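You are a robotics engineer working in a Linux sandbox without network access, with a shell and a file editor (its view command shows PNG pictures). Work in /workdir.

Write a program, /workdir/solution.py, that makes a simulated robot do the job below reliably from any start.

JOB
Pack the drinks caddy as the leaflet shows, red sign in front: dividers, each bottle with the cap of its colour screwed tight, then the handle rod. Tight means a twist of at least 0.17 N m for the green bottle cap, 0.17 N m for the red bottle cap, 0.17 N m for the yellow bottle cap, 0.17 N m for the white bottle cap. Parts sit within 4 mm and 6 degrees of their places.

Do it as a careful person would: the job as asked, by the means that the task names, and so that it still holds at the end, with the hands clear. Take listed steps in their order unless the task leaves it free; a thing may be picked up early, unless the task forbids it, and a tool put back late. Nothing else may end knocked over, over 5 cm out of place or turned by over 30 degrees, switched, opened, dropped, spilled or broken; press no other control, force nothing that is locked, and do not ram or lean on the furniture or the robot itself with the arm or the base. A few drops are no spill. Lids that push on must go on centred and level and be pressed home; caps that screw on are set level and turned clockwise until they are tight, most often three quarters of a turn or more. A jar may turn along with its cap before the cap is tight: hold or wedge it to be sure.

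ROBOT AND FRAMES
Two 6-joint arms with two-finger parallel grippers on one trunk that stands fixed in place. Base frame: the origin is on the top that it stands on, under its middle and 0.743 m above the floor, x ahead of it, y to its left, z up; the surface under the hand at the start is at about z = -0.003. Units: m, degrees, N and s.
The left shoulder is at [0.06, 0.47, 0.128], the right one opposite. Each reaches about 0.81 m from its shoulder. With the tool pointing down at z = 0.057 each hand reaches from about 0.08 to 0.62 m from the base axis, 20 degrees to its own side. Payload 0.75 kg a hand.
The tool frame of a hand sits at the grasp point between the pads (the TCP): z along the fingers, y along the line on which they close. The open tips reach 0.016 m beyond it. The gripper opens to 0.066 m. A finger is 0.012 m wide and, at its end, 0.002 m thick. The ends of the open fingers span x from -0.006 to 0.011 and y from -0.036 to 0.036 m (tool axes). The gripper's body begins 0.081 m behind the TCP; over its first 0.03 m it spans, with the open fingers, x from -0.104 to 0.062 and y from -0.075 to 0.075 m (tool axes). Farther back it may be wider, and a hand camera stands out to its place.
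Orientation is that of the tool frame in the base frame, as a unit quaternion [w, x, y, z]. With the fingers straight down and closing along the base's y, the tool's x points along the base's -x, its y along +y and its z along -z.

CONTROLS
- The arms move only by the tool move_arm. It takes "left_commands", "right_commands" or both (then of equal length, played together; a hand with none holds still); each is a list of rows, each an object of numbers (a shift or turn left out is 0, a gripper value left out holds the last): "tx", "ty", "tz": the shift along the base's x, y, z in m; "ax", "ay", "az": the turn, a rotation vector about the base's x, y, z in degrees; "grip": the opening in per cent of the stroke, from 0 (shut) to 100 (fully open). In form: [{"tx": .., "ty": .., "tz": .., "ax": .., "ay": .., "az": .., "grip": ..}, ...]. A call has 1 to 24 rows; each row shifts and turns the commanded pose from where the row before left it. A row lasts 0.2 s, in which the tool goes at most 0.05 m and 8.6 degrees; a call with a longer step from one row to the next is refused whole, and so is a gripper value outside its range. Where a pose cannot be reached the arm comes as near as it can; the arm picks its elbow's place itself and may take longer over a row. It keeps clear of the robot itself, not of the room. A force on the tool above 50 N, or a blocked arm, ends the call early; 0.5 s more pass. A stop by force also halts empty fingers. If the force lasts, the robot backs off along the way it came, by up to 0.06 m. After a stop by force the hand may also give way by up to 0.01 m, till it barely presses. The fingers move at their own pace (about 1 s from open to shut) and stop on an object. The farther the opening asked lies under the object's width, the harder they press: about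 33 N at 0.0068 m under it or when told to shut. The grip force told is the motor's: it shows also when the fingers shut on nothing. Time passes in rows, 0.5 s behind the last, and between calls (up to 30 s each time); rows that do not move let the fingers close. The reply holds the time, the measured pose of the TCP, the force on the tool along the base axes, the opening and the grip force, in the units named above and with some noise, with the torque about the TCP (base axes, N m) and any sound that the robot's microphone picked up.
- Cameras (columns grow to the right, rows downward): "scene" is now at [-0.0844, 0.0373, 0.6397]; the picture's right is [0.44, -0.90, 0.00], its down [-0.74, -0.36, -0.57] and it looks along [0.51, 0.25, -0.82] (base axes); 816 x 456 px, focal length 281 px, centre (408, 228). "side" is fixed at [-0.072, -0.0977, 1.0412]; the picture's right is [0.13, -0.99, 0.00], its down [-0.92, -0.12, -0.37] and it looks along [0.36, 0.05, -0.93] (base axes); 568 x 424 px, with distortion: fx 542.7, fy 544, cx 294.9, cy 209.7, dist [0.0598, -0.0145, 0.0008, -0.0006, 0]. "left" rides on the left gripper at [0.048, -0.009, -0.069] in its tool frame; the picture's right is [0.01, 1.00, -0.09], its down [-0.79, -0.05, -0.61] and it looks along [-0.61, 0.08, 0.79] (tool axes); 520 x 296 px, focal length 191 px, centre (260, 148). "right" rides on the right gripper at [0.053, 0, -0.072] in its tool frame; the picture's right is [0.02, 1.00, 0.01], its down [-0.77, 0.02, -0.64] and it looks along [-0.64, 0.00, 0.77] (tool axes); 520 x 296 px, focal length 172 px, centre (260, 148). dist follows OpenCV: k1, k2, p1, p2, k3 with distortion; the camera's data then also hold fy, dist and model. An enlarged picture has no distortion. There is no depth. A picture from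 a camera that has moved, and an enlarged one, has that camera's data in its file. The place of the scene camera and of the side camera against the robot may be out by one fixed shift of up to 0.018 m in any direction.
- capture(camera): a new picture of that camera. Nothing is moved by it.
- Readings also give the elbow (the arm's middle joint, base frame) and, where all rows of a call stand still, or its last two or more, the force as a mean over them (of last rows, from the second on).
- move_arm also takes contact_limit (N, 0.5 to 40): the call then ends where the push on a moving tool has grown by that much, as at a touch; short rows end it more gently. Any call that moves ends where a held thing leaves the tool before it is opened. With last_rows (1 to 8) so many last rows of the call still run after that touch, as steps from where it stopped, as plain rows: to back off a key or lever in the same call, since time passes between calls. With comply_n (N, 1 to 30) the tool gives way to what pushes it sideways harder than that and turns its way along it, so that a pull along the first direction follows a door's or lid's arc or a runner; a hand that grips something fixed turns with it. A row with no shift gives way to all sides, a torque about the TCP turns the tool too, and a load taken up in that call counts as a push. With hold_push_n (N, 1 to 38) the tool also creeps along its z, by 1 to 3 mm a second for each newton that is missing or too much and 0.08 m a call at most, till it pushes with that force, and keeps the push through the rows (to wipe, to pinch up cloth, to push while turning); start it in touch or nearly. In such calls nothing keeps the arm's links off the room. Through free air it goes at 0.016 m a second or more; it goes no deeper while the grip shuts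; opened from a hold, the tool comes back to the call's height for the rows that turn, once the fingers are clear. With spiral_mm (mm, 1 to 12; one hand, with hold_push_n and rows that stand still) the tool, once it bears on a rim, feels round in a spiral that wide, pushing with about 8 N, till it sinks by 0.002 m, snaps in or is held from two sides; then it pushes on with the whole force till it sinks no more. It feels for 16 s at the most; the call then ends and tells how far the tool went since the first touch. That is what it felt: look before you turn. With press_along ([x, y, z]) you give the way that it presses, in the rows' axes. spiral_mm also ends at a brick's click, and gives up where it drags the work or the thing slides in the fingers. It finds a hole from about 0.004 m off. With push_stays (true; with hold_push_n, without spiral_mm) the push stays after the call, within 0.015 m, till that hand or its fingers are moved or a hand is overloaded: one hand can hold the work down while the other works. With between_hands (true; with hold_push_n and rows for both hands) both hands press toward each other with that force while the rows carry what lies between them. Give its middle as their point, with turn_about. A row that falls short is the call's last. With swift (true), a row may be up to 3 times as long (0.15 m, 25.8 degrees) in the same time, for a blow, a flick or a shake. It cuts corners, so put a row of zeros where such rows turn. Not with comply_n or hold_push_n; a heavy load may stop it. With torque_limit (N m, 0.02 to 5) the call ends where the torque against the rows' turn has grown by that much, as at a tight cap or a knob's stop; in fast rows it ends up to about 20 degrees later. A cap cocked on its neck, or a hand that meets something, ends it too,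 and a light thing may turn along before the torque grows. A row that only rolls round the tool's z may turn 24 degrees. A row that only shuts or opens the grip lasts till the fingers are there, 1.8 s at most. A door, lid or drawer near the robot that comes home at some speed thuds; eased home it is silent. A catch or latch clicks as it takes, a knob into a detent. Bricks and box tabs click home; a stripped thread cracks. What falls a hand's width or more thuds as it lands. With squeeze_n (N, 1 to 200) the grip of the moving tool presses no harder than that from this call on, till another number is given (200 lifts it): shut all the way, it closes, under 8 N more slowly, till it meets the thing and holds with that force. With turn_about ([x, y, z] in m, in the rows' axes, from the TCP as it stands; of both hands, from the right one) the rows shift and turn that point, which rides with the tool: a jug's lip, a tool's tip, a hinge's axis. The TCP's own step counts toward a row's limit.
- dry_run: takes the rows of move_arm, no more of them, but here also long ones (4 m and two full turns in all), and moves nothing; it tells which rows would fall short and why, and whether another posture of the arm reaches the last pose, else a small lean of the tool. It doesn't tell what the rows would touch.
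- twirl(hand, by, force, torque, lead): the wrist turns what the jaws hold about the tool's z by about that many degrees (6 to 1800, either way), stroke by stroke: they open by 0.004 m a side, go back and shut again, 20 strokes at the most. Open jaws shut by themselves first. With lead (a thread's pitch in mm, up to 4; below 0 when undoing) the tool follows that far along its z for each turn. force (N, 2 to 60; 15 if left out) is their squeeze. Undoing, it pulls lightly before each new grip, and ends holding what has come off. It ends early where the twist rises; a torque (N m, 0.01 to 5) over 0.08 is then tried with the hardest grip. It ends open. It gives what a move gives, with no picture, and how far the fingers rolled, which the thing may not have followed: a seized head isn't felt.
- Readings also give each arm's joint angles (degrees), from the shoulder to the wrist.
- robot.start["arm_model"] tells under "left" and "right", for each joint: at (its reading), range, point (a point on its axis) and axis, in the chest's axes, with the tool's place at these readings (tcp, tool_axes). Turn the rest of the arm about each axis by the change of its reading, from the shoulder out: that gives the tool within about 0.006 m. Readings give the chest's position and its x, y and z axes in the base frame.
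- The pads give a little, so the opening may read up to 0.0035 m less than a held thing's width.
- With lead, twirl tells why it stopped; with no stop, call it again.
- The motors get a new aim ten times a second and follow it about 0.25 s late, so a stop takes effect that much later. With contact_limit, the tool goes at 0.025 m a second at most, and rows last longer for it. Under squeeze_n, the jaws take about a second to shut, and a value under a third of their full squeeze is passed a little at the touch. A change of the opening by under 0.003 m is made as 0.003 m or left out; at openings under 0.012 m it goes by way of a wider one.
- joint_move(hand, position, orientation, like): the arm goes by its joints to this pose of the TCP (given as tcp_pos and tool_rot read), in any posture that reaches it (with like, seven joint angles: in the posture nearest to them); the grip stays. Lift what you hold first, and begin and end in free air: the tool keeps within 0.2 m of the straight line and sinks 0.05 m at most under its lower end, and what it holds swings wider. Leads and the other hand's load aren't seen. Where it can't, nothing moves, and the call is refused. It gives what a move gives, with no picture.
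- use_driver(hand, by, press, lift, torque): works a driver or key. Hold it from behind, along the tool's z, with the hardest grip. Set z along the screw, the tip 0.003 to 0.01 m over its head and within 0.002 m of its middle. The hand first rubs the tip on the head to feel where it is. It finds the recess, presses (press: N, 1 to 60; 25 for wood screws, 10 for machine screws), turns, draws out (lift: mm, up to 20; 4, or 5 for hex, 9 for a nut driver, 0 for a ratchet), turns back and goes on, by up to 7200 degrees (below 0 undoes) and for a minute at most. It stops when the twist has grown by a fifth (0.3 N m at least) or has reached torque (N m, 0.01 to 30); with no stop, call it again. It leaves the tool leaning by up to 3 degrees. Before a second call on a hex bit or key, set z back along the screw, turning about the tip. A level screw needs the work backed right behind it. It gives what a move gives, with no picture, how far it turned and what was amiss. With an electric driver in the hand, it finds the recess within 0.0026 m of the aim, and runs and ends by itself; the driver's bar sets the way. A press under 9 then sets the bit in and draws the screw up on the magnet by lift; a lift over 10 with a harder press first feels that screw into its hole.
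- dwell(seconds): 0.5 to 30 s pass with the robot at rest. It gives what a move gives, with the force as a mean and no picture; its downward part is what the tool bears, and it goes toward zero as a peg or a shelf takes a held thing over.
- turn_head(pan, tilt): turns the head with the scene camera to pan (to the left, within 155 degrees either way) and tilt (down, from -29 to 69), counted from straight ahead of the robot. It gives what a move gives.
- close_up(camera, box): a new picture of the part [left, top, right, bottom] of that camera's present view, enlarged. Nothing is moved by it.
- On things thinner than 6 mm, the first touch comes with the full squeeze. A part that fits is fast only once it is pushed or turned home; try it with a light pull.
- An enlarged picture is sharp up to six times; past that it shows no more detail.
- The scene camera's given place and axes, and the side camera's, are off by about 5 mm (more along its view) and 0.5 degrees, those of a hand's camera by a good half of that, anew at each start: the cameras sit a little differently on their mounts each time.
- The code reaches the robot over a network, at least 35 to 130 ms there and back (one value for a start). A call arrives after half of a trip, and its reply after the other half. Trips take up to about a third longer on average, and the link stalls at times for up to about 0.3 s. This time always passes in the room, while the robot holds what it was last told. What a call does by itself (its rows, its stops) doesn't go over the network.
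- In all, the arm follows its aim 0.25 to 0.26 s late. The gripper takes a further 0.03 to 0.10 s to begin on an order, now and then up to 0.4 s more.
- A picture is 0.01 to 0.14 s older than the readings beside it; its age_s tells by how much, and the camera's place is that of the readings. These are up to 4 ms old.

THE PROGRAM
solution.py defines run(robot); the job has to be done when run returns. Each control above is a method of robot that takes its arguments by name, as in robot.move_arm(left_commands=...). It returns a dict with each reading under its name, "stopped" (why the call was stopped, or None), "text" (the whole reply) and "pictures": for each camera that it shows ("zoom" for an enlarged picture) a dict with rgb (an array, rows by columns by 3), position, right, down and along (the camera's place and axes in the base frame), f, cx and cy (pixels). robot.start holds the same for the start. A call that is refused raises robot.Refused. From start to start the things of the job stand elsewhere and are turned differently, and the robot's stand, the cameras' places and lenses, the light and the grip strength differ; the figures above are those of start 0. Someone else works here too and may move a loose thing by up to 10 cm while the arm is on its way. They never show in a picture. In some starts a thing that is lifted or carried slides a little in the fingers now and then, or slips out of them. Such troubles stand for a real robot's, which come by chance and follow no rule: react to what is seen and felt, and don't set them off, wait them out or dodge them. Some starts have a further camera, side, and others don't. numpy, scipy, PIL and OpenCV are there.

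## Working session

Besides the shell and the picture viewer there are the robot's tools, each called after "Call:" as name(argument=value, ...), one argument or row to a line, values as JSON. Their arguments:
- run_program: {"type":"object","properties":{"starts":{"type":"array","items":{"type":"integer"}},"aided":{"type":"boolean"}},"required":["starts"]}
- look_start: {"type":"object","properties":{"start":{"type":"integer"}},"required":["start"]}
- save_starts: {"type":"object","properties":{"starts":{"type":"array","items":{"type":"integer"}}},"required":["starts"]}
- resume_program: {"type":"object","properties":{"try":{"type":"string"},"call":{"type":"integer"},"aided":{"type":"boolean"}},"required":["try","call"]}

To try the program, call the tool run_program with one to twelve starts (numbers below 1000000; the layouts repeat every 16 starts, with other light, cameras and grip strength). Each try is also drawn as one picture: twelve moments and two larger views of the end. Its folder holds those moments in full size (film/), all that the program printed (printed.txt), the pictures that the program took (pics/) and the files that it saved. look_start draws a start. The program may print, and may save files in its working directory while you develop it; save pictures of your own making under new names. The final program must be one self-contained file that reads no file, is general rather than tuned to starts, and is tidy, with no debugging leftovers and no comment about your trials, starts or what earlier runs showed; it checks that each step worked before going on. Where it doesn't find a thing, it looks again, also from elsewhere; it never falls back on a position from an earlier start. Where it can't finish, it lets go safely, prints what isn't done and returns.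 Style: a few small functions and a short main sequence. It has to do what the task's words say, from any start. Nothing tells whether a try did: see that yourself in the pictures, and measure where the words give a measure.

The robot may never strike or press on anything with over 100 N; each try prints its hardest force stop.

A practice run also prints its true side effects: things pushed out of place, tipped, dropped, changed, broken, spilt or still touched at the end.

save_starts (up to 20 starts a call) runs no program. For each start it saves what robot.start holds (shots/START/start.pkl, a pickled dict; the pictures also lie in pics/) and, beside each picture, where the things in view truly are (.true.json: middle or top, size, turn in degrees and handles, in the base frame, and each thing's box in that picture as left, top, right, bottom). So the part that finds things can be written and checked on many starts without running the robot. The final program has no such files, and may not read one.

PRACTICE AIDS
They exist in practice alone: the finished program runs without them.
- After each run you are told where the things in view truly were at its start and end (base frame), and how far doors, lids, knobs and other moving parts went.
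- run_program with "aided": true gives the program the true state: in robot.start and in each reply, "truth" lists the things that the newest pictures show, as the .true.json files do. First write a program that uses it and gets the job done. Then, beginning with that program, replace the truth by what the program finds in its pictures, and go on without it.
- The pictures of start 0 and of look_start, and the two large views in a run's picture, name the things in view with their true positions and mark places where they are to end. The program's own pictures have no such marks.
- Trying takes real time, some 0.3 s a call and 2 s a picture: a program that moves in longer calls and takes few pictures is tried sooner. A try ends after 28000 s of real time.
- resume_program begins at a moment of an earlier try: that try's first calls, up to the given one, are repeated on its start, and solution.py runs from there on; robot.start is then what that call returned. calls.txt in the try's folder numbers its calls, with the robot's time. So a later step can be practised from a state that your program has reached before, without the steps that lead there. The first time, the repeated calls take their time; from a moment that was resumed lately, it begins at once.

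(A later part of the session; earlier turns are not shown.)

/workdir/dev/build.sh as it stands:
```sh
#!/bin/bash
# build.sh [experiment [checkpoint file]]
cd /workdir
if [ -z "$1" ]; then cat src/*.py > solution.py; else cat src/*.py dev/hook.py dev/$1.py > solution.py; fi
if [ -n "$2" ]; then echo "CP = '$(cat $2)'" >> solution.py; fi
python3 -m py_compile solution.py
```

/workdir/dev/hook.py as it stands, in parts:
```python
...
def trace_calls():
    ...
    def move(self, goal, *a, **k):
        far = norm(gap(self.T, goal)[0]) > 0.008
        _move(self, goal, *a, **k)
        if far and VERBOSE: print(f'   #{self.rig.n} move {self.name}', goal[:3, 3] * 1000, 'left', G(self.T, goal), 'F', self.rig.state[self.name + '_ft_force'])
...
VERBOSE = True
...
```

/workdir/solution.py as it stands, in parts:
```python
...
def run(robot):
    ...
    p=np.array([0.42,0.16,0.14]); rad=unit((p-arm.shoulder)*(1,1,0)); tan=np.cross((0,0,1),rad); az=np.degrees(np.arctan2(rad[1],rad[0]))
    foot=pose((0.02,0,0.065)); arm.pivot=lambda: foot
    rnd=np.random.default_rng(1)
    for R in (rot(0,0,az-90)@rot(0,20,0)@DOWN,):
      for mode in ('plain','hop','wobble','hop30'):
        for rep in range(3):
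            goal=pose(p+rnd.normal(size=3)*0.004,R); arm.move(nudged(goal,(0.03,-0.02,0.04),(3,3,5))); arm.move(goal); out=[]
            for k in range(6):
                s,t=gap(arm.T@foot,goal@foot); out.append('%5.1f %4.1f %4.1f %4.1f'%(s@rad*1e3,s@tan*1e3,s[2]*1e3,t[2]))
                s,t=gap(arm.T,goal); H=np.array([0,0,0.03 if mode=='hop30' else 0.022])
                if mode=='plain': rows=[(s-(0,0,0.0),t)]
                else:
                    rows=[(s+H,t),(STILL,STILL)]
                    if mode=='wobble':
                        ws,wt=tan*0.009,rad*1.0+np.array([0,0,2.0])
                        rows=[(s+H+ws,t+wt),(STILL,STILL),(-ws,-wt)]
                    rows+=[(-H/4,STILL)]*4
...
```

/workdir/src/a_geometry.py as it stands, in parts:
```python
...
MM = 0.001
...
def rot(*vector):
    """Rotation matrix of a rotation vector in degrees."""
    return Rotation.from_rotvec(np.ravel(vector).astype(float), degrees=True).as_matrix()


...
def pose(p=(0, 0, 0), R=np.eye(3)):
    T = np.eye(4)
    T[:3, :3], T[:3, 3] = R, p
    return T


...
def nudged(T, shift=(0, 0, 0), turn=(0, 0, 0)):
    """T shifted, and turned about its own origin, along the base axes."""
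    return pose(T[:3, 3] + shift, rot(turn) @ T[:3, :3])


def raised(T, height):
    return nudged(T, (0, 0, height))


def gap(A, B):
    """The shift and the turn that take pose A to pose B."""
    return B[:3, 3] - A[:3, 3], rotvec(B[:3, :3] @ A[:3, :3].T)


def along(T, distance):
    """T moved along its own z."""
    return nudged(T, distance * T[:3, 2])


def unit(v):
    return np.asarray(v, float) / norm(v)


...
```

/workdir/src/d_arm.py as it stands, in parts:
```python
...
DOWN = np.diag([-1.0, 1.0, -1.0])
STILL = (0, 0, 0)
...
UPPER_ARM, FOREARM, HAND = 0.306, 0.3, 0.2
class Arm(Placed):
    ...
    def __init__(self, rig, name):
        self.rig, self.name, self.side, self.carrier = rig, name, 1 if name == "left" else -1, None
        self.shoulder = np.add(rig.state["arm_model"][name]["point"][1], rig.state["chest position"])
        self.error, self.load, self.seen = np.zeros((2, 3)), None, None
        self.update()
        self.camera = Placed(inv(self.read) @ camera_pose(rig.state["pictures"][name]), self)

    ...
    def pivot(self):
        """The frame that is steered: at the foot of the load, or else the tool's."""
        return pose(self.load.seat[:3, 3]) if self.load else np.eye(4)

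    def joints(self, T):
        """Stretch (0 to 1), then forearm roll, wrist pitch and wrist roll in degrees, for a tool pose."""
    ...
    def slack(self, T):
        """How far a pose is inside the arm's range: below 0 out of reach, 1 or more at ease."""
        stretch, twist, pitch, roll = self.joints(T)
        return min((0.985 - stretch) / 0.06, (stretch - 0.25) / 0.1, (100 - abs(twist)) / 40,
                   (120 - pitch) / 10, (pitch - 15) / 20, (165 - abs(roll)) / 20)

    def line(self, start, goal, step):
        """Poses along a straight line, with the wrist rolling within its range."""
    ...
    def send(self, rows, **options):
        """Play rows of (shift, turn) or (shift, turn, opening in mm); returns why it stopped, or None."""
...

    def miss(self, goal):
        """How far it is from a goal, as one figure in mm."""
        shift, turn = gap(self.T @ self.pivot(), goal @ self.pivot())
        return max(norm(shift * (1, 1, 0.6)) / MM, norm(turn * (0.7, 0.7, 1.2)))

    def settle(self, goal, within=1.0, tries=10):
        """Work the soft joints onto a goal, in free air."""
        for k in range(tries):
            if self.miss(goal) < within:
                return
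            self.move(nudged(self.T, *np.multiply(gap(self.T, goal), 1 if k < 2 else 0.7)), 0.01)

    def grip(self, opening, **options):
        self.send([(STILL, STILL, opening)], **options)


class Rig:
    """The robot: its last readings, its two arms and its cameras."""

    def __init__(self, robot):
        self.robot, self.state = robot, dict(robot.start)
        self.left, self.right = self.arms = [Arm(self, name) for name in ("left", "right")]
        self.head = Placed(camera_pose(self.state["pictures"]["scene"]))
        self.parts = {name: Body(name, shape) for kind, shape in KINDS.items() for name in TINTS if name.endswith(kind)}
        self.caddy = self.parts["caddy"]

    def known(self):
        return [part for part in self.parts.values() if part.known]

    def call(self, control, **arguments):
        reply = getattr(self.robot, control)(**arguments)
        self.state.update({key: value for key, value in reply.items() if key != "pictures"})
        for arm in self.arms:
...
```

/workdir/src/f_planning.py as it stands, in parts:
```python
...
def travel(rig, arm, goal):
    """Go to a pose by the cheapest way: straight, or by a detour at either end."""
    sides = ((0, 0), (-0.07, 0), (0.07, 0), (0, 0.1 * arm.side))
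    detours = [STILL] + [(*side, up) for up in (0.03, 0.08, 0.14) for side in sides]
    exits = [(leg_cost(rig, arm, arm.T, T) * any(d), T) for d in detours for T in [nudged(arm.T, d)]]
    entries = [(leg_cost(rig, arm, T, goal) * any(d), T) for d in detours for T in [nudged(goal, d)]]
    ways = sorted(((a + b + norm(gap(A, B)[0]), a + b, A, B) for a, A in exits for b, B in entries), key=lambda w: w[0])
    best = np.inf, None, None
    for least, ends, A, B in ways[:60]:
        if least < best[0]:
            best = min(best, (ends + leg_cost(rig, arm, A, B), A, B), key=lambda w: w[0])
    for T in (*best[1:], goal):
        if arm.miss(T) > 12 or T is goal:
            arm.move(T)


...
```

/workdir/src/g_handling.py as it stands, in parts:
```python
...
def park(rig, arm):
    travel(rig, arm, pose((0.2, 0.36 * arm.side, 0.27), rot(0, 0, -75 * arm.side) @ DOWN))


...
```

Call:
run_program(
  starts=[0,3],
)

```text
start 0: the program ran to its end; ended at 165 s after 327 calls; force stops 0; side effects: none; picture: runs/015_start0/film.png
truly, at the start (base frame, m): drinks caddy middle [0.231, -0.067, 0.096], turned -118.0 degrees; long pale divider middle [0.345, 0.263, 0.04], turned -127.0 degrees; short dark divider middle [0.341, 0.192, 0.04], turned 177.0 degrees; cane juice bottle middle [0.503, -0.119, 0.065], turned 55.0 degrees; rose drink bottle middle [0.494, -0.048, 0.065], turned -9.0 degrees; turmeric drink bottle middle [0.416, -0.023, 0.065], turned -97.0 degrees; coconut milk bottle middle [0.413, -0.117, 0.065], turned 61.0 degrees; handle rod middle [0.349, 0.334, 0.025], turned 177.0 degrees; green bottle cap middle [0.314, 0.108, 0.016], turned 149.0 degrees; red bottle cap middle [0.423, 0.136, 0.016], turned 68.0 degrees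; yellow bottle cap middle [0.364, 0.12, 0.016], turned -163.0 degrees; white bottle cap middle [0.254, 0.117, 0.016], turned 6.0 degrees; divider board middle [0.343, 0.228, 0.01], turned -3.0 degrees; bottle tray middle [0.454, -0.08, 0.004], turned -99.0 degrees; packed snack box middle [0.689, 0.19, 0.228], turned -88.0 degrees; packed snack box middle [0.699, 0.188, 0.171], turned -90.0 degrees
truly, at the end (base frame, m): drinks caddy middle [0.231, -0.067, 0.096], turned -118.0 degrees; long pale divider middle [0.345, 0.263, 0.04], turned -127.0 degrees; short dark divider middle [0.341, 0.192, 0.04], turned 177.0 degrees; cane juice bottle middle [0.503, -0.119, 0.065], turned 55.0 degrees; rose drink bottle middle [0.494, -0.048, 0.065], turned -9.0 degrees; turmeric drink bottle middle [0.416, -0.023, 0.065], turned -97.0 degrees; coconut milk bottle middle [0.413, -0.117, 0.065], turned 61.0 degrees; handle rod middle [0.349, 0.334, 0.025], turned 177.0 degrees; green bottle cap middle [0.314, 0.108, 0.016], turned 149.0 degrees; red bottle cap middle [0.423, 0.136, 0.016], turned 68.0 degrees; yellow bottle cap middle [0.364, 0.12, 0.016], turned -163.0 degrees; white bottle cap middle [0.254, 0.117, 0.016], turned 6.0 degrees; divider board middle [0.343, 0.228, 0.01], turned -3.0 degrees; packed snack box middle [0.646, 0.256, 0.025], turned -112.0 degrees; packed snack box middle [0.699, 0.188, 0.171], turned -90.0 degrees; packed snack box middle [0.689, 0.19, 0.228], turned -88.0 degrees

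start 3: the program ran to its end; ended at 161 s after 327 calls; force stops 0; side effects: none; picture: runs/015_start3/film.png
truly, at the start (base frame, m): drinks caddy middle [0.187, -0.064, 0.101], turned -112.0 degrees; long pale divider middle [0.318, 0.244, 0.043], turned -146.0 degrees; short dark divider middle [0.311, 0.169, 0.043], turned 75.0 degrees; cane juice bottle middle [0.458, -0.074, 0.068], turned -7.0 degrees; rose drink bottle middle [0.342, -0.13, 0.068], turned 112.0 degrees; turmeric drink bottle middle [0.363, -0.047, 0.068], turned -143.0 degrees; coconut milk bottle middle [0.428, -0.15, 0.068], turned 130.0 degrees; handle rod middle [0.31, 0.316, 0.027], turned 175.0 degrees; green bottle cap middle [0.391, 0.135, 0.017], turned -135.0 degrees; red bottle cap middle [0.207, 0.113, 0.017], turned 113.0 degrees; yellow bottle cap middle [0.267, 0.074, 0.017], turned 172.0 degrees; white bottle cap middle [0.321, 0.09, 0.017], turned 0.0 degrees; divider board middle [0.301, 0.204, 0.011], turned -5.0 degrees; packed snack box middle [0.643, 0.174, 0.22], turned -92.0 degrees; bottle tray middle [0.403, -0.091, 0.004], turned -99.0 degrees; packed snack box middle [0.654, 0.171, 0.168], turned -95.0 degrees
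truly, at the end (base frame, m): drinks caddy middle [0.187, -0.064, 0.101], turned -112.0 degrees; long pale divider middle [0.318, 0.244, 0.043], turned -146.0 degrees; short dark divider middle [0.311, 0.169, 0.043], turned 75.0 degrees; cane juice bottle middle [0.458, -0.074, 0.068], turned -7.0 degrees; rose drink bottle middle [0.342, -0.13, 0.068], turned 112.0 degrees; turmeric drink bottle middle [0.363, -0.047, 0.068], turned -143.0 degrees; coconut milk bottle middle [0.428, -0.15, 0.068], turned 130.0 degrees; handle rod middle [0.31, 0.316, 0.027], turned 175.0 degrees; green bottle cap middle [0.391, 0.135, 0.017], turned -135.0 degrees; red bottle cap middle [0.207, 0.113, 0.017], turned 113.0 degrees; yellow bottle cap middle [0.267, 0.074, 0.017], turned 172.0 degrees; white bottle cap middle [0.321, 0.09, 0.017], turned 0.0 degrees; divider board middle [0.301, 0.204, 0.011], turned -5.0 degrees; packed snack box middle [0.654, 0.171, 0.168], turned -95.0 degrees; packed snack box middle [0.643, 0.174, 0.22], turned -92.0 degrees; packed snack box middle [0.651, 0.216, 0.022], turned -86.0 degrees
```

```bash
cd /workdir; cut -c1-250 runs/015_start*/log.txt
```

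```text
0.11 0 0 blocked at x 30 nearest [  6.   0. 340.] r 6 left hand would fall short: row 3 (row 3: the arm would meet the robot's body; short by 0.004 m and 0.0 degrees; no clear posture reaches the last pose from her
0.11 180 0 blocked at x 70 nearest [  1.38  -8.   268.  ] r 8 left hand would fall short: row 3 (row 3: the arm would meet the robot's body; short by 0.016 m and 0.0 degrees; no clear posture reaches the last pose from her
0.11 -90 0 blocked at x 60 nearest [  1.9   -0.05 160.1 ] r 2 left hand would fall short: row 3 (row 3: the arm would meet the robot's body; short by 0.004 m and 0.0 degrees; no clear posture reaches the last pose from her
0.11 180 20 blocked at x 120 nearest [  5.63   0.   313.13] r 6 left hand would fall short: row 3 (row 3: the arm would meet the robot's body; short by 0.015 m and 0.0 degrees; no clear posture reaches the last pose from her
0.11 0 -20 blocked at x 50 nearest [ -0.     0.   249.72] r 0 left hand would fall short: row 3 (row 3: the arm would meet the robot's body; short by 0.028 m and 0.0 degrees; another posture of the arm reaches the last pos
0.11 -45 0 blocked at x 30 nearest [ -1.11   2.68 220.  ] r 3 left hand would fall short: row 3 (row 3: the arm would meet the robot's body; short by 0.009 m and 0.0 degrees; no clear posture reaches the last pose from her
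0.11 -135 0 blocked at x 50 nearest [  0.93   2.1  152.4 ] r 2 left hand would fall short: row 3 (row 3: the arm would meet the robot's body; short by 0.011 m and 0.0 degrees; no clear posture reaches the last pose from her
0.2 0 0 blocked at x 30 nearest [  6.   0. 430.] r 6 every row is in reach
0.2 180 0 blocked at x 40 nearest [  2.   0. 430.] r 2 left hand would fall short: row 3 (row 3: the arm would meet the robot's body; short by 0.016 m and 0.0 degrees; no clear posture reaches the last pose from her
0.2 -90 0 blocked at x 30 nearest [ -0.  -6. 334.] r 6 left hand would fall short: row 3 (row 3: the arm would meet the robot's body; short by 0.004 m and 0.0 degrees; no clear posture reaches the last pose from her
0.2 180 20 blocked at x 90 nearest [ -0.12   0.   401.75] r 0 left hand would fall short: row 3 (row 3: the arm would meet the robot's body; short by 0.015 m and 0.0 degrees; no clear posture reaches the last pose from her
0.2 0 -20 blocked at x 30 nearest [  0.12  -0.   306.18] r 0 every row is in reach
0.2 -45 0 blocked at x 30 nearest [ -1.11   2.68 310.  ] r 3 every row is in reach
0.2 -135 0 blocked at x 30 nearest [  0.66  -0.51 200.2 ] r 1 every row is in reach
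every row is in reach
plain  -2.3  1.5  6.6  0.2 |   0.8 -0.2  0.7  0.2 |   0.8 -0.7  0.8 -0.1 |   1.4 -1.3 -3.5 -0.3 |   0.7  0.5 -4.4  0.1 |  -2.2  1.0 -4.4  0.3
plain   1.8 -4.4  9.4 -0.7 |   0.9  0.2  4.6 -0.1 |  -0.2  0.0  1.4  0.0 |  -1.0  0.3 -4.2  0.0 |  -0.8  0.0 -2.6  0.1 |   0.5  0.1 -2.8 -0.1
plain   0.4 -3.1  7.2 -0.5 |   0.9 -1.2  2.6 -0.5 |  -1.2  1.5  0.5  0.1 |  -0.7  1.3 -1.0  0.2 |  -0.1  0.1 -1.6  0.3 |  -0.1  0.1 -1.7  0.3
hop   1.0 -2.8  5.9 -0.5 |   0.1 -1.3 -2.4  0.0 |  -0.1  0.4 -0.2  0.0 |   0.0  2.1 -3.5  0.3 |  -1.0  2.0 -5.0  0.2 |  -0.4 -1.7 -1.3 -0.3
hop  -0.4 -2.2  7.6 -0.3 |   1.7  1.4 -3.0  0.1 |  -2.4  2.1 -6.1  0.5 |   1.2 -1.2 -3.0 -0.3 |  -0.9 -0.4 -0.6 -0.0 |   0.2 -0.9  1.3 -0.1
hop   0.5 -2.2  6.0 -0.5 |   0.1  0.7 -2.8  0.2 |  -0.0  0.6 -0.1  0.3 |   0.1  0.5 -6.1 -0.2 |   0.5  0.3 -1.5 -0.1 |   0.1 -0.6 -1.7  0.0
wobble   0.0 -2.1  7.1 -0.6 |  -0.3 -1.2 -1.8  0.1 |   0.4 -0.1 -1.9  0.1 |   0.2  0.5 -5.6 -0.1 |  -0.1 -0.6 -4.1  0.0 |  -0.8  0.9 -0.9  0.1
wobble   0.7 -1.7  7.8 -0.7 |  -0.2  1.1 -3.6  0.4 |   0.8 -0.6 -2.4 -0.1 |   0.6 -0.8 -4.2 -0.0 |  -1.8  1.5 -4.0  0.1 |   1.3 -0.8  0.8 -0.3
wobble  -0.8  1.6  9.0  0.1 |  -0.4 -2.1 -8.3 -0.3 |  -0.7  2.3 -1.7  0.6 |   0.8 -1.2 -4.6 -0.5 |  -0.8  0.3  0.6  0.2 |   0.4  0.8 -0.7  0.2
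hop30   1.6 -1.1  8.5 -0.5 |  -1.0 -0.8 -3.5  0.2 |   1.1 -0.9 -2.3  0.0 |  -1.2  0.0 -6.7 -0.2 |   0.6  0.7 -0.2 -0.0 |  -0.5  0.7 -0.1  0.2
hop30  -0.7 -1.1  8.3 -0.3 |   2.6  0.5 -1.0  0.2 |   0.1  0.2 -5.9 -0.5 |  -0.5  0.4 -2.5  0.3 |  -0.6  1.0 -3.5  0.3 |   0.5 -0.1 -0.1 -0.1
hop30  -1.0 -2.2  7.7 -0.2 |  -0.6  0.5 -5.7  0.2 |  -0.4  0.9 -7.1  0.1 |  -0.6  1.1 -0.0  0.2 |   0.2  0.9  0.3 -0.2 |   0.3  0.3 -0.3 -0.1
0.11 0 0 blocked at x 30 nearest [  6.   0. 340.] r 6 left hand would fall short: row 3 (row 3: the arm would meet the robot's body; short by 0.004 m and 0.0 degrees; no clear posture reaches the last pose from her
0.11 180 0 blocked at x 70 nearest [  1.38  -8.   268.  ] r 8 left hand would fall short: row 3 (row 3: the arm would meet the robot's body; short by 0.018 m and 0.0 degrees; no clear posture reaches the last pose from her
0.11 -90 0 blocked at x 60 nearest [  1.9   -0.05 160.1 ] r 2 left hand would fall short: row 3 (row 3: the arm would meet the robot's body; short by 0.005 m and 0.0 degrees; no clear posture reaches the last pose from her
0.11 180 20 blocked at x 120 nearest [  5.63   0.   313.13] r 6 left hand would fall short: row 3 (row 3: the arm would meet the robot's body; short by 0.016 m and 0.0 degrees; no clear posture reaches the last pose from her
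0.11 0 -20 blocked at x 50 nearest [ -0.     0.   249.72] r 0 left hand would fall short: row 3 (row 3: the arm would meet the robot's body; short by 0.034 m and 0.0 degrees; another posture of the arm reaches the last pos
0.11 -45 0 blocked at x 30 nearest [ -1.11   2.68 220.  ] r 3 left hand would fall short: row 3 (row 3: the arm would meet the robot's body; short by 0.009 m and 0.0 degrees; no clear posture reaches the last pose from her
0.11 -135 0 blocked at x 50 nearest [  0.93   2.1  152.4 ] r 2 left hand would fall short: row 3 (row 3: the arm would meet the robot's body; short by 0.012 m and 0.0 degrees; no clear posture reaches the last pose from her
0.2 0 0 blocked at x 30 nearest [  6.   0. 430.] r 6 every row is in reach
0.2 180 0 blocked at x 40 nearest [  2.   0. 430.] r 2 left hand would fall short: row 3 (row 3: the arm would meet the robot's body; short by 0.018 m and 0.0 degrees; no clear posture reaches the last pose from her
0.2 -90 0 blocked at x 30 nearest [ -0.  -6. 334.] r 6 left hand would fall short: row 3 (row 3: the arm would meet the robot's body; short by 0.005 m and 0.0 degrees; no clear posture reaches the last pose from her
0.2 180 20 blocked at x 90 nearest [ -0.12   0.   401.75] r 0 left hand would fall short: row 3 (row 3: the arm would meet the robot's body; short by 0.016 m and 0.0 degrees; no clear posture reaches the last pose from her
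0.2 0 -20 blocked at x 30 nearest [  0.12  -0.   306.18] r 0 every row is in reach
0.2 -45 0 blocked at x 30 nearest [ -1.11   2.68 310.  ] r 3 every row is in reach
0.2 -135 0 blocked at x 30 nearest [  0.66  -0.51 200.2 ] r 1 every row is in reach
every row is in reach
plain  -1.6 -0.4  7.3  0.1 |   0.3 -0.2  0.6  0.3 |   2.4 -0.4 -0.7  0.0 |  -0.0  0.4 -2.9 -0.1 |  -0.5  0.7 -4.2 -0.1 |  -1.0  0.7 -3.0 -0.1
plain  -0.4 -2.5  8.5 -0.2 |   0.3  0.8  1.7  0.0 |   0.1  0.9  0.1 -0.0 |   0.5 -0.4  0.3 -0.1 |   1.2 -0.7  0.3 -0.0 |   0.4 -0.4 -1.5 -0.1
plain  -0.1 -1.5  6.8 -0.1 |  -0.6 -0.7  0.7  0.1 |   1.1 -0.1  0.9  0.0 |   1.4  0.2  1.1 -0.0 |   0.1  0.4 -2.8 -0.2 |  -1.5  1.8 -2.5  0.3
hop  -0.2 -2.8  6.1 -0.1 |  -1.0  0.9 -3.4 -0.2 |  -1.2  0.5 -2.5  0.4 |   0.5  0.5 -1.6  0.1 |  -0.2  0.6 -2.9 -0.1 |  -0.9 -0.5 -1.6  0.0
hop  -0.8 -1.6  6.8 -0.4 |  -0.5  0.9 -4.6  0.1 |  -0.1  1.7  0.3  0.4 |  -0.2  0.2 -4.7 -0.0 |  -0.6 -0.9 -3.4  0.0 |  -0.1 -1.6 -0.1 -0.5
hop  -0.9 -1.1  7.2 -0.3 |   0.2  0.3 -4.0  0.2 |  -0.2 -0.2 -6.8  0.0 |  -0.9  0.0 -2.7 -0.1 |   1.1  0.1  0.1 -0.1 |  -0.2  0.0  0.8 -0.1
wobble  -0.9 -1.7  7.1 -0.2 |   0.3  0.5 -2.0  0.3 |  -2.1  1.1 -4.6  0.0 |   0.7 -0.7 -2.2 -0.2 |  -1.2  1.0 -1.2  0.5 |   0.4 -0.7 -2.2 -0.4
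wobble   0.2  0.4  8.9  0.0 |  -0.7  0.7 -5.2  0.3 |   0.9 -1.2 -0.6 -0.4 |  -1.5 -0.0 -6.4  0.1 |  -0.5 -0.2 -3.0  0.1 |   0.5  1.2  1.2 -0.2
wobble  -2.5  1.0  5.9 -0.2 |   0.9 -1.4 -1.3 -0.0 |  -0.8  0.1 -4.8  0.0 |   1.0  1.1  0.1  0.4 |  -0.6 -0.9 -4.9 -0.6 |   0.8 -0.5 -0.2  0.2
hop30  -1.7 -2.0  6.8 -0.6 |   1.5  1.1 -1.5  0.4 |  -0.4 -0.0 -3.9 -0.1 |  -1.0  0.4 -5.5  0.0 |  -0.0  0.6 -1.5  0.2 |   0.5  0.4 -0.7  0.0
hop30  -0.7 -3.1  6.7 -0.7 |  -0.6  0.9 -2.9  0.0 |  -1.7  0.8 -7.8  0.1 |  -0.2  1.2 -1.7  0.5 |   1.8 -0.2 -1.9 -0.4 |  -0.8  0.1  0.1  0.3
hop30  -3.0 -0.4  7.6 -0.0 |   0.8  0.6 -3.7  0.2 |   0.4 -0.4 -3.1 -0.1 |  -1.8 -0.5 -5.9  0.2 |   0.5 -0.8 -1.3 -0.3 |  -0.4 -0.5 -1.1  0.0
```

```bash
cd /workdir; cat > dev/e7.py <<'E'
trace_calls(); VERBOSE=False
@guarded
def run(robot):
    rig = Rig(robot)
    for a in rig.arms: a.move(raised(a.T,0.04)); park(rig,a)
    arm=rig.left
    p=np.array([0.42,0.16,0.15]); rad=unit((p-arm.shoulder)*(1,1,0)); tan=np.cross((0,0,1),rad); az=np.degrees(np.arctan2(rad[1],rad[0]))
    goal=pose(p,rot(0,0,az)@DOWN); B=np.array([rad,tan,(0,0,1)]); cmd=np.zeros(3)
    arm.move(raised(goal,0.04)); arm.move(goal); T0=arm.T
    def go(tag,*rows):
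        nonlocal cmd
        arm.send([(np.array(r)@B*MM,STILL) for r in rows]); cmd=cmd+np.sum(rows,0)
        s,t=gap(T0,arm.T); st=rig.state
        print('%-6s t%5.1f cmd'%(tag,st['time_s']),cmd,'pos',B@s*1000,'rot',B@t,'F',B@st['left_ft_force'],'q',np.array(st['left_joint angles'])[[0,1,3,5]], st['text'].split('chest position')[1].split('\n',3)[3:][:1])
    for k in range(4): go('still',(0,0,0))
    for k in range(7): go('hop',(0,0,30),(0,0,0),*[(0,0,-7.5)]*4)
    for k in range(4): go('slow',(0,0,30),(0,0,0),*[(0,0,-2)]*15)
    for k in range(10): go('down',(0,0,-2))
    for k in range(14): go('up',(0,0,2))
    for k in range(3): go('dither',*[(0,0,a) for a in np.diff([0,14,14,-12,-12,10,10,-8,-8,6,6,-4,-4,0])])
E
dev/build.sh e7
```

```text
(no output)
```

Call:
run_program(
  starts=[3],
  aided=true,
)

```text
start 3: the program ran to its end; ended at 73 s after 50 calls; force stops 0; side effects: none; picture: runs/016_start3/film.png
truly, at the start (base frame, m): drinks caddy middle [0.187, -0.064, 0.101], turned -112.0 degrees; long pale divider middle [0.318, 0.244, 0.043], turned -146.0 degrees; short dark divider middle [0.311, 0.169, 0.043], turned 75.0 degrees; cane juice bottle middle [0.458, -0.074, 0.068], turned -7.0 degrees; rose drink bottle middle [0.342, -0.13, 0.068], turned 112.0 degrees; turmeric drink bottle middle [0.363, -0.047, 0.068], turned -143.0 degrees; coconut milk bottle middle [0.428, -0.15, 0.068], turned 130.0 degrees; handle rod middle [0.31, 0.316, 0.027], turned 175.0 degrees; green bottle cap middle [0.391, 0.135, 0.017], turned -135.0 degrees; red bottle cap middle [0.207, 0.113, 0.017], turned 113.0 degrees; yellow bottle cap middle [0.267, 0.074, 0.017], turned 172.0 degrees; white bottle cap middle [0.321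, 0.09, 0.017], turned 0.0 degrees; divider board middle [0.301, 0.204, 0.011], turned -5.0 degrees; packed snack box middle [0.643, 0.174, 0.22], turned -92.0 degrees; bottle tray middle [0.403, -0.091, 0.004], turned -99.0 degrees; packed snack box middle [0.654, 0.171, 0.168], turned -95.0 degrees
truly, at the end (base frame, m): drinks caddy middle [0.187, -0.064, 0.101], turned -112.0 degrees; long pale divider middle [0.318, 0.244, 0.043], turned -146.0 degrees; short dark divider middle [0.311, 0.169, 0.043], turned 75.0 degrees; cane juice bottle middle [0.458, -0.074, 0.068], turned -7.0 degrees; rose drink bottle middle [0.342, -0.13, 0.068], turned 112.0 degrees; turmeric drink bottle middle [0.363, -0.047, 0.068], turned -143.0 degrees; coconut milk bottle middle [0.428, -0.15, 0.068], turned 130.0 degrees; handle rod middle [0.31, 0.316, 0.027], turned 175.0 degrees; green bottle cap middle [0.391, 0.135, 0.017], turned -135.0 degrees; red bottle cap middle [0.207, 0.113, 0.017], turned 113.0 degrees; yellow bottle cap middle [0.267, 0.074, 0.017], turned 172.0 degrees; white bottle cap middle [0.321, 0.09, 0.017], turned 0.0 degrees; divider board middle [0.301, 0.204, 0.011], turned -5.0 degrees; packed snack box middle [0.643, 0.174, 0.22], turned -92.0 degrees; packed snack box middle [0.654, 0.171, 0.168], turned -95.0 degrees; packed snack box middle [0.651, 0.216, 0.022], turned -86.0 degrees
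```

```bash
cd /workdir; cut -c1-200 runs/016_start*/log.txt
```

```text
still  t 14.6 cmd [0. 0. 0.] pos [ 0.13 -0.15 -0.3 ] rot [0. 0. 0.] F [0.01 0.14 2.2 ] q [40.9 24.2 70.2 85.1] []
still  t 15.3 cmd [0. 0. 0.] pos [ 0.13 -0.15 -0.4 ] rot [0. 0. 0.] F [1.76 0.72 2.5 ] q [40.9 24.2 70.2 85.1] []
still  t 16.1 cmd [0. 0. 0.] pos [ 0.13 -0.15 -0.4 ] rot [0. 0. 0.] F [0.52 0.32 1.8 ] q [40.9 24.2 70.2 85.1] []
still  t 16.9 cmd [0. 0. 0.] pos [ 0.13 -0.15 -0.4 ] rot [0. 0. 0.] F [ 1.68 -1.19  3.1 ] q [40.9 24.2 70.2 85.1] []
hop    t 18.6 cmd [0. 0. 0.] pos [ 0.13 -0.15 -0.1 ] rot [0. 0. 0.] F [1.5 0.1 3. ] q [40.9 24.3 70.1 85.3] []
hop    t 20.4 cmd [0. 0. 0.] pos [-0.42  0.03 -0.9 ] rot [0.07 0.15 0.  ] F [1.22 0.26 2.3 ] q [40.9 24.3 70.2 85.3] []
hop    t 22.1 cmd [0. 0. 0.] pos [ 0.49 -0.11 -0.2 ] rot [ 0.04 -0.11 -0.  ] F [0.86 0.08 2.6 ] q [40.9 24.3 70.1 85.2] []
hop    t 23.9 cmd [0. 0. 0.] pos [ 1.05 -0.15 -0.4 ] rot [ 0.04 -0.11 -0.  ] F [ 0.9  -0.28  2.5 ] q [40.9 24.4 70.  85.3] []
hop    t 25.8 cmd [0. 0. 0.] pos [-0.1  -0.35 -2.  ] rot [0.03 0.25 0.  ] F [2.76 0.93 2.3 ] q [40.9 24.5 70.2 85.2] []
hop    t 27.5 cmd [0. 0. 0.] pos [ 0.27 -0.16 -1.3 ] rot [0.07 0.15 0.  ] F [2.16 0.41 2.6 ] q [40.9 24.5 70.1 85.3] []
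hop    t 29.3 cmd [0. 0. 0.] pos [ 0.2  -0.23 -3.2 ] rot [0.07 0.15 0.  ] F [2.35 0.18 2.7 ] q [40.9 24.5 70.4 85. ] []
slow   t 33.4 cmd [0. 0. 0.] pos [ 0.13 -0.15 -2.3 ] rot [0.03 0.25 0.  ] F [2.79 0.29 2.8 ] q [40.9 24.5 70.2 85.2] []
slow   t 37.3 cmd [0. 0. 0.] pos [ 0.83 -0.34 -1.  ] rot [0. 0. 0.] F [ 0.56 -0.04  3.5 ] q [40.9 24.5 70.  85.2] []
slow   t 41.3 cmd [0. 0. 0.] pos [ 0.98 -0.21  0.1 ] rot [ 0.04 -0.11 -0.  ] F [0.8  0.29 3.  ] q [40.9 24.5 69.8 85.4] []
slow   t 45.3 cmd [0. 0. 0.] pos [ 0.48 -0.25 -1.1 ] rot [0.07 0.15 0.  ] F [ 1.74 -0.48  3.2 ] q [40.9 24.5 70.  85.3] []
down   t 46.0 cmd [ 0.  0. -2.] pos [ 0.55 -0.18 -2.6 ] rot [0. 0. 0.] F [1.21 0.12 2.5 ] q [40.9 24.5 70.3 85. ] []
down   t 46.8 cmd [ 0.  0. -4.] pos [ 1.26 -0.24 -4.  ] rot [ 0.04 -0.11 -0.  ] F [0.04 0.56 3.1 ] q [40.9 24.5 70.5 84.6] []
down   t 47.5 cmd [ 0.  0. -6.] pos [ 0.05 -0.22 -8.4 ] rot [0.07 0.15 0.  ] F [ 1.69 -0.13  2.1 ] q [40.9 24.5 71.3 84. ] []
down   t 48.3 cmd [ 0.  0. -8.] pos [ 0.12 -0.29 -9.8 ] rot [0.07 0.15 0.  ] F [2.88 0.64 2.2 ] q [40.9 24.6 71.6 83.7] []
down   t 49.0 cmd [  0.   0. -10.] pos [  0.62  -0.26 -10.1 ] rot [0. 0. 0.] F [0.75 0.51 2.5 ] q [40.9 24.6 71.6 83.5] []
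down   t 49.8 cmd [  0.   0. -12.] pos [ -0.17  -0.41 -12.9 ] rot [0. 0. 0.] F [2.08 0.34 2.4 ] q [40.9 24.6 72.1 83.1] []
down   t 50.6 cmd [  0.   0. -14.] pos [  0.84  -0.2  -13.8 ] rot [ 0.04 -0.11 -0.  ] F [ 1.18 -0.3   2.9 ] q [40.9 24.6 72.2 82.7] []
down   t 51.3 cmd [  0.   0. -16.] pos [  0.76  -0.27 -15.6 ] rot [ 0.04 -0.11 -0.  ] F [1.42 0.96 2.1 ] q [40.9 24.7 72.5 82.4] []
down   t 52.1 cmd [  0.   0. -18.] pos [  0.48  -0.25 -17.6 ] rot [0. 0. 0.] F [ 0.31 -0.66  2.2 ] q [40.9 24.7 72.8 82.1] []
down   t 52.8 cmd [  0.   0. -20.] pos [  0.26  -0.3  -19.6 ] rot [0. 0. 0.] F [0.29 0.12 2.7 ] q [40.9 24.7 73.2 81.7] []
up     t 53.6 cmd [  0.   0. -18.] pos [  0.26  -0.3  -19.6 ] rot [0. 0. 0.] F [-2.09  0.44  1.7 ] q [40.9 24.7 73.2 81.7] []
up     t 54.4 cmd [  0.   0. -16.] pos [ -1.03  -0.49 -19.5 ] rot [0.03 0.25 0.  ] F [-4.27 -0.25 -1.3 ] q [40.9 24.7 73.2 82.1] []
up     t 55.1 cmd [  0.   0. -14.] pos [ -1.52  -0.38 -18.9 ] rot [0.06 0.51 0.  ] F [-8.55  1.34 -1.3 ] q [40.9 24.7 73.  82.4] []
up     t 55.9 cmd [  0.   0. -12.] pos [ -1.21  -0.12 -16.9 ] rot [0.06 0.51 0.  ] F [-7.47  0.56 -2.5 ] q [40.9 24.7 72.7 82.7] []
up     t 56.6 cmd [  0.   0. -10.] pos [ -1.37  -0.25 -15.6 ] rot [0.06 0.51 0.  ] F [-7.54 -0.29 -1.8 ] q [40.9 24.7 72.4 83.1] []
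up     t 57.4 cmd [ 0.  0. -8.] pos [ -1.44  -0.32 -14.  ] rot [0.06 0.51 0.  ] F [-7.11 -0.32 -2.9 ] q [40.9 24.7 72.1 83.5] []
up     t 58.1 cmd [ 0.  0. -6.] pos [ -1.66  -0.37 -12.5 ] rot [-0.02  0.72  0.  ] F [-7.4 -0.3 -3.1] q [40.9 24.7 71.9 83.8] []
up     t 58.9 cmd [ 0.  0. -4.] pos [ -1.39  -0.54 -10.7 ] rot [0.02 0.62 0.  ] F [-7.08  0.1  -2.7 ] q [40.9 24.7 71.5 84.1] []
up     t 59.6 cmd [ 0.  0. -2.] pos [-1.16 -0.34 -8.8 ] rot [0.02 0.62 0.  ] F [-7.03 -0.12 -2.9 ] q [40.9 24.7 71.1 84.5] []
up     t 60.4 cmd [0. 0. 0.] pos [-1.16 -0.34 -6.9 ] rot [0.02 0.62 0.  ] F [-6.98  0.59 -2.6 ] q [40.9 24.7 70.8 84.9] []
up     t 61.2 cmd [0. 0. 2.] pos [-1.08 -0.27 -5.4 ] rot [0.02 0.62 0.  ] F [-6.29 -0.67 -2.9 ] q [40.9 24.7 70.5 85.2] []
up     t 61.9 cmd [0. 0. 4.] pos [-0.93 -0.14 -2.8 ] rot [0.08 0.76 0.  ] F [-7.38 -0.02 -2.5 ] q [40.9 24.7 70.  85.7] []
up     t 62.7 cmd [0. 0. 6.] pos [-1.35  0.03 -2.1 ] rot [0.04 0.87 0.  ] F [-6.35 -0.59 -3.  ] q [40.9 24.7 69.9 86. ] []
up     t 63.4 cmd [0. 0. 8.] pos [-1.59 -0.45 -1.3 ] rot [0.   0.98 0.  ] F [-4.66 -0.72 -2.1 ] q [40.9 24.7 69.7 86.3] []
dither t 66.6 cmd [0. 0. 8.] pos [-0.94 -0.28 -0.8 ] rot [0.08 0.76 0.  ] F [-3.46  0.19 -1.8 ] q [40.9 24.7 69.7 86.2] []
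dither t 69.8 cmd [0. 0. 8.] pos [-1.58 -0.31 -2.1 ] rot [0.   0.98 0.  ] F [-5.29  0.32 -3.5 ] q [40.9 24.7 69.9 86.1] []
dither t 72.9 cmd [0. 0. 8.] pos [-1.3  -0.33 -1.2 ] rot [0.04 0.87 0.  ] F [-2.87 -0.5  -1.6 ] q [40.9 24.7 69.7 86.2] []
```

```bash
cd /workdir; python3 - <<'E'
p='src/d_arm.py'; s=open(p).read()
i=s.index("    def miss("); j=s.index("    def grip(")
s=s[:i]+'''    def miss(self, goal):
        """The shift in mm and the turn that the pivot still has to make to a goal."""
        shift, turn = gap(self.T @ self.pivot(), goal @ self.pivot())
        return shift / MM, turn

    def arc(self):
        """The way the pivot goes, per height, when the shoulder alone turns."""
        x, y, z = (self.T @ self.pivot())[:3, 3] - self.shoulder
        return np.array([-x * z, -y * z, x * x + y * y]) / (x * x + y * y)

    def swing(self, shift, yaw=0.0):
        """Shift the pivot a few mm by shoulder and wrist alone: the elbow stays stuck, and adds no jolt."""
        start, shift = self.T @ self.pivot(), np.multiply(shift, MM)
        arm, hand = start[:3, 3] - self.shoulder, start[:3, 3] - along(self.T, -HAND)[:3, 3]
        lift = self.arc() * (shift @ hand) / (self.arc() @ hand)
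        turn = np.cross(arm, lift) / (arm @ arm) + np.cross(hand, shift - lift) / (hand @ hand)
        self.move(nudged(start, shift, np.degrees(turn) + yaw * hand / hand[2]) @ inv(self.pivot()))

    def settle(self, goal, within=1.0, height=1.5):
        """Work the soft joints onto a goal in free air, to so many mm sideways and in height."""
        for k in range(16):
            shift, turn = self.miss(goal)
            if k < 3 and (norm(shift[:2]) > 3 or abs(shift[2]) > 5 or norm(turn[:2]) > 1):
                self.move(goal, 0.01)
                continue
            rise = self.arc() * shift[2]
            aside, yaw = shift - rise, turn[2] * (abs(turn[2]) > 0.5 * within)
            if norm(aside) < within and abs(shift[2]) < height and not yaw:
                return
            self.swing(aside * (norm(aside) > within) + rise * (abs(shift[2]) > height), yaw)

'''+s[j:]
s=s.replace('''        stretch, twist, pitch, roll = self.joints(T)
        return min((0.985 - stretch) / 0.06, (stretch - 0.25) / 0.1, (100 - abs(twist)) / 40,
                   (120 - pitch) / 10, (pitch - 15) / 20, (165 - abs(roll)) / 20)''','''        stretch, twist, pitch, roll = self.joints(T)
        x, y, _ = along(nudged(T, *-self.error), -HAND)[:3, 3]
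        return min((0.985 - stretch) / 0.06, (stretch - 0.25) / 0.1, (100 - abs(twist)) / 40,
                   (120 - pitch) / 10, (pitch - 15) / 20, (165 - abs(roll)) / 20,
                   (np.hypot(x, max(y * self.side, 0)) - 0.065) / 0.025)''')
open(p,'w').write(s)
p='src/f_planning.py'; s=open(p).read()
s=s.replace("if arm.miss(T) > 12 or T is goal:","if norm(arm.miss(T)) > 12 or T is goal:")
open(p,'w').write(s)
E
cat > dev/e7.py <<'E'
trace_calls(); VERBOSE=False
@guarded
def run(robot):
    rig = Rig(robot)
    for a in rig.arms: a.move(raised(a.T,0.04)); park(rig,a)
    arm=rig.left; m=robot.start['arm_model']['left']; print(norm(np.subtract(m['point'][5],m['tcp'])), m['point'])
    p=np.array([0.42,0.16,0.125]); rad=unit((p-arm.shoulder)*(1,1,0)); tan=np.cross((0,0,1),rad); az=np.degrees(np.arctan2(rad[1],rad[0]));B=np.array([rad,tan,(0,0,1)])
    foot=pose((0.02,0,0.065)); arm.pivot=lambda: foot
    rnd=np.random.default_rng(1); sw=arm.swing; out=[]
    def swing(*a):
        sw(*a); s,t=arm.miss(goal); out.append('%4.1f %4.1f %4.1f'%tuple(B@(s-arc()*s[2])+(0,0,s[2])))
    arc=arm.arc; arm.swing=swing
    for R in (rot(0,0,az-90)@rot(0,20,0)@DOWN,rot(0,0,az+10)@rot(0,-5,0)@DOWN):
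        for rep in range(5):
            goal=pose(p+rnd.normal(size=3)*0.004,R); arm.move(nudged(goal,(0.02*rnd.normal(),0.02*rnd.normal(),0.03),(2,2,5))); arm.move(goal); out.clear(); n=rig.n
            arm.settle(goal,0.4,2); print('settle',rig.n-n,' | '.join(out),arm.miss(goal)[1]); out.clear()
            if rep>2:
                for k in range(7): arm.swing(arm.arc()*-2)
                print('  down',' | '.join(out),arm.miss(goal)[1])
E
dev/build.sh e7
```

```text
(no output)
```

Call:
run_program(
  starts=[3],
  aided=true,
)

```text
start 3: the program ran to its end; ended at 112 s after 127 calls; force stops 0; side effects: none; picture: runs/017_start3/film.png
truly, at the start (base frame, m): drinks caddy middle [0.187, -0.064, 0.101], turned -112.0 degrees; long pale divider middle [0.318, 0.244, 0.043], turned -146.0 degrees; short dark divider middle [0.311, 0.169, 0.043], turned 75.0 degrees; cane juice bottle middle [0.458, -0.074, 0.068], turned -7.0 degrees; rose drink bottle middle [0.342, -0.13, 0.068], turned 112.0 degrees; turmeric drink bottle middle [0.363, -0.047, 0.068], turned -143.0 degrees; coconut milk bottle middle [0.428, -0.15, 0.068], turned 130.0 degrees; handle rod middle [0.31, 0.316, 0.027], turned 175.0 degrees; green bottle cap middle [0.391, 0.135, 0.017], turned -135.0 degrees; red bottle cap middle [0.207, 0.113, 0.017], turned 113.0 degrees; yellow bottle cap middle [0.267, 0.074, 0.017], turned 172.0 degrees; white bottle cap middle [0.321, 0.09, 0.017], turned 0.0 degrees; divider board middle [0.301, 0.204, 0.011], turned -5.0 degrees; packed snack box middle [0.643, 0.174, 0.22], turned -92.0 degrees; bottle tray middle [0.403, -0.091, 0.004], turned -99.0 degrees; packed snack box middle [0.654, 0.171, 0.168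], turned -95.0 degrees
truly, at the end (base frame, m): drinks caddy middle [0.187, -0.064, 0.101], turned -112.0 degrees; long pale divider middle [0.318, 0.244, 0.043], turned -146.0 degrees; short dark divider middle [0.311, 0.169, 0.043], turned 75.0 degrees; cane juice bottle middle [0.458, -0.074, 0.068], turned -7.0 degrees; rose drink bottle middle [0.342, -0.13, 0.068], turned 112.0 degrees; turmeric drink bottle middle [0.363, -0.047, 0.068], turned -143.0 degrees; coconut milk bottle middle [0.428, -0.15, 0.068], turned 130.0 degrees; handle rod middle [0.31, 0.316, 0.027], turned 175.0 degrees; green bottle cap middle [0.391, 0.135, 0.017], turned -135.0 degrees; red bottle cap middle [0.207, 0.113, 0.017], turned 113.0 degrees; yellow bottle cap middle [0.267, 0.074, 0.017], turned 172.0 degrees; white bottle cap middle [0.321, 0.09, 0.017], turned 0.0 degrees; divider board middle [0.301, 0.204, 0.011], turned -5.0 degrees; packed snack box middle [0.654, 0.171, 0.168], turned -95.0 degrees; packed snack box middle [0.643, 0.174, 0.22], turned -92.0 degrees; packed snack box middle [0.651, 0.216, 0.022], turned -86.0 degrees
```

```bash
cd /workdir; cut -c1-330 runs/017_start*/log.txt
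```

```text
0.19973036824679422 [[0.06, 0.47, -0.048], [0.06, 0.47, 0.0], [0.06, 0.47, 0.0], [0.1757, 0.3109, 0.2342], [0.2888, 0.1553, 0.2893], [0.3453, 0.0776, 0.3168], [0.3441, 0.079, 0.2121]]
settle 16 -1.7  0.6 -0.2 | -0.9  0.0 -0.1 |  0.9 -1.5 -0.5 |  0.2 -0.7 -0.7 | -0.2 -0.4 -0.5 | -0.2 -0.4 -0.5 | -0.2 -0.4 -0.5 |  0.0  2.2  0.7 | -0.3  0.6  0.1 | -0.3  0.6  0.1 | -0.6 -1.0 -0.7 | -0.6 -1.0 -0.7 |  1.5 -0.5 -0.7 |  0.2  0.7 -0.0 | -1.1  0.1  0.5 |  0.5 -0.0  0.2 [-0.44 -0.3  -0.07]
settle 14  1.0  0.9 -0.1 |  0.3  0.6 -0.4 |  0.2  0.5 -0.4 |  0.0 -1.1 -1.1 |  0.3 -1.0 -1.1 |  0.2 -0.4 -0.9 |  0.2 -0.4 -0.9 |  0.2 -0.4 -0.9 |  0.2 -0.4 -0.9 | -1.9  1.3 -0.1 |  1.0  1.2 -0.2 |  0.1  0.8 -0.3 |  0.1 -0.2 -0.6 [-0.25  0.03  0.11]
settle 6 -0.6 -0.2  0.8 |  1.0 -0.6  0.7 |  1.1 -0.2  0.9 | -0.9 -0.4  1.5 | -0.0 -0.3  1.0 [ 0.4  -0.16 -0.16]
settle 5 -0.3 -0.1 -2.3 |  0.1 -1.3 -0.2 |  0.2 -1.1  0.1 |  0.2 -1.1  0.1 |  0.2  0.1  0.6 [-0.17 -0.3  -0.14]
  down -1.7  1.1  1.5 | -1.6  1.4  1.9 | -1.7  1.5  5.4 | -1.3  1.4  6.1 | -0.9  1.3  9.7 | -1.0  1.1 11.3 | -0.1  0.8 15.7 [-1.   -1.58 -0.15]
settle 1  [-0.11  0.1  -0.08]
  down  0.0 -0.6  1.0 |  0.3 -0.7  1.8 |  0.8 -0.7  3.1 |  2.3 -1.0  2.3 |  2.3 -1.0  2.3 |  1.4 -0.8  2.4 |  1.5 -0.9  2.4 [-0.13 -0.18  0.04]
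settle 5  0.3  0.1 -0.5 |  1.2  0.2 -0.3 |  0.2  0.1 -0.3 |  0.4 -1.1 -0.0 |  0.4  0.0 -0.1 [ 0.52 -0.03  0.04]
settle 2  0.2 -0.2  0.7 [ 0.05 -0.02  0.02]
settle 1 -0.0 -0.2 -0.3 [-0.08 -0.46 -0.  ]
settle 16 -1.1  0.4  0.7 |  2.7 -1.2  1.7 |  0.2 -1.0  2.4 | -0.3  0.9  2.3 |  0.6  0.4  2.3 |  0.0 -0.6  2.2 |  0.1  0.8  2.2 | -1.4  0.7  2.3 |  0.1  0.7  0.2 | -0.1 -2.1  0.0 | -0.1 -0.5 -1.9 | -0.2 -0.5 -1.9 | -0.3  0.8 -2.2 |  0.1  0.9 -2.1 |  0.6  0.2 -2.0 [ 0.16 -0.05  0.03]
  down -0.3  0.2 -2.0 |  0.6 -0.0 -2.0 |  0.6 -0.0 -1.9 |  0.1  0.1 -0.9 | -1.1  0.1 -0.1 |  0.2 -0.1  3.8 | -0.6 -0.1  4.1 [-0.16 -0.32  0.02]
settle 7  0.6 -0.1  0.3 | -0.7 -0.1  0.2 |  0.4 -0.1  0.1 |  0.4 -0.1  0.1 |  0.4 -0.1  0.1 |  0.4 -0.1  0.2 [0.21 0.17 0.14]
  down -0.5  0.0  0.2 | -0.5  0.2  1.3 |  0.9  0.2  0.6 |  0.6  0.1  0.6 | -0.3  0.4  0.8 |  0.5  0.4  1.6 |  0.7  0.9  5.3 [ 0.06 -0.38  0.25]
```

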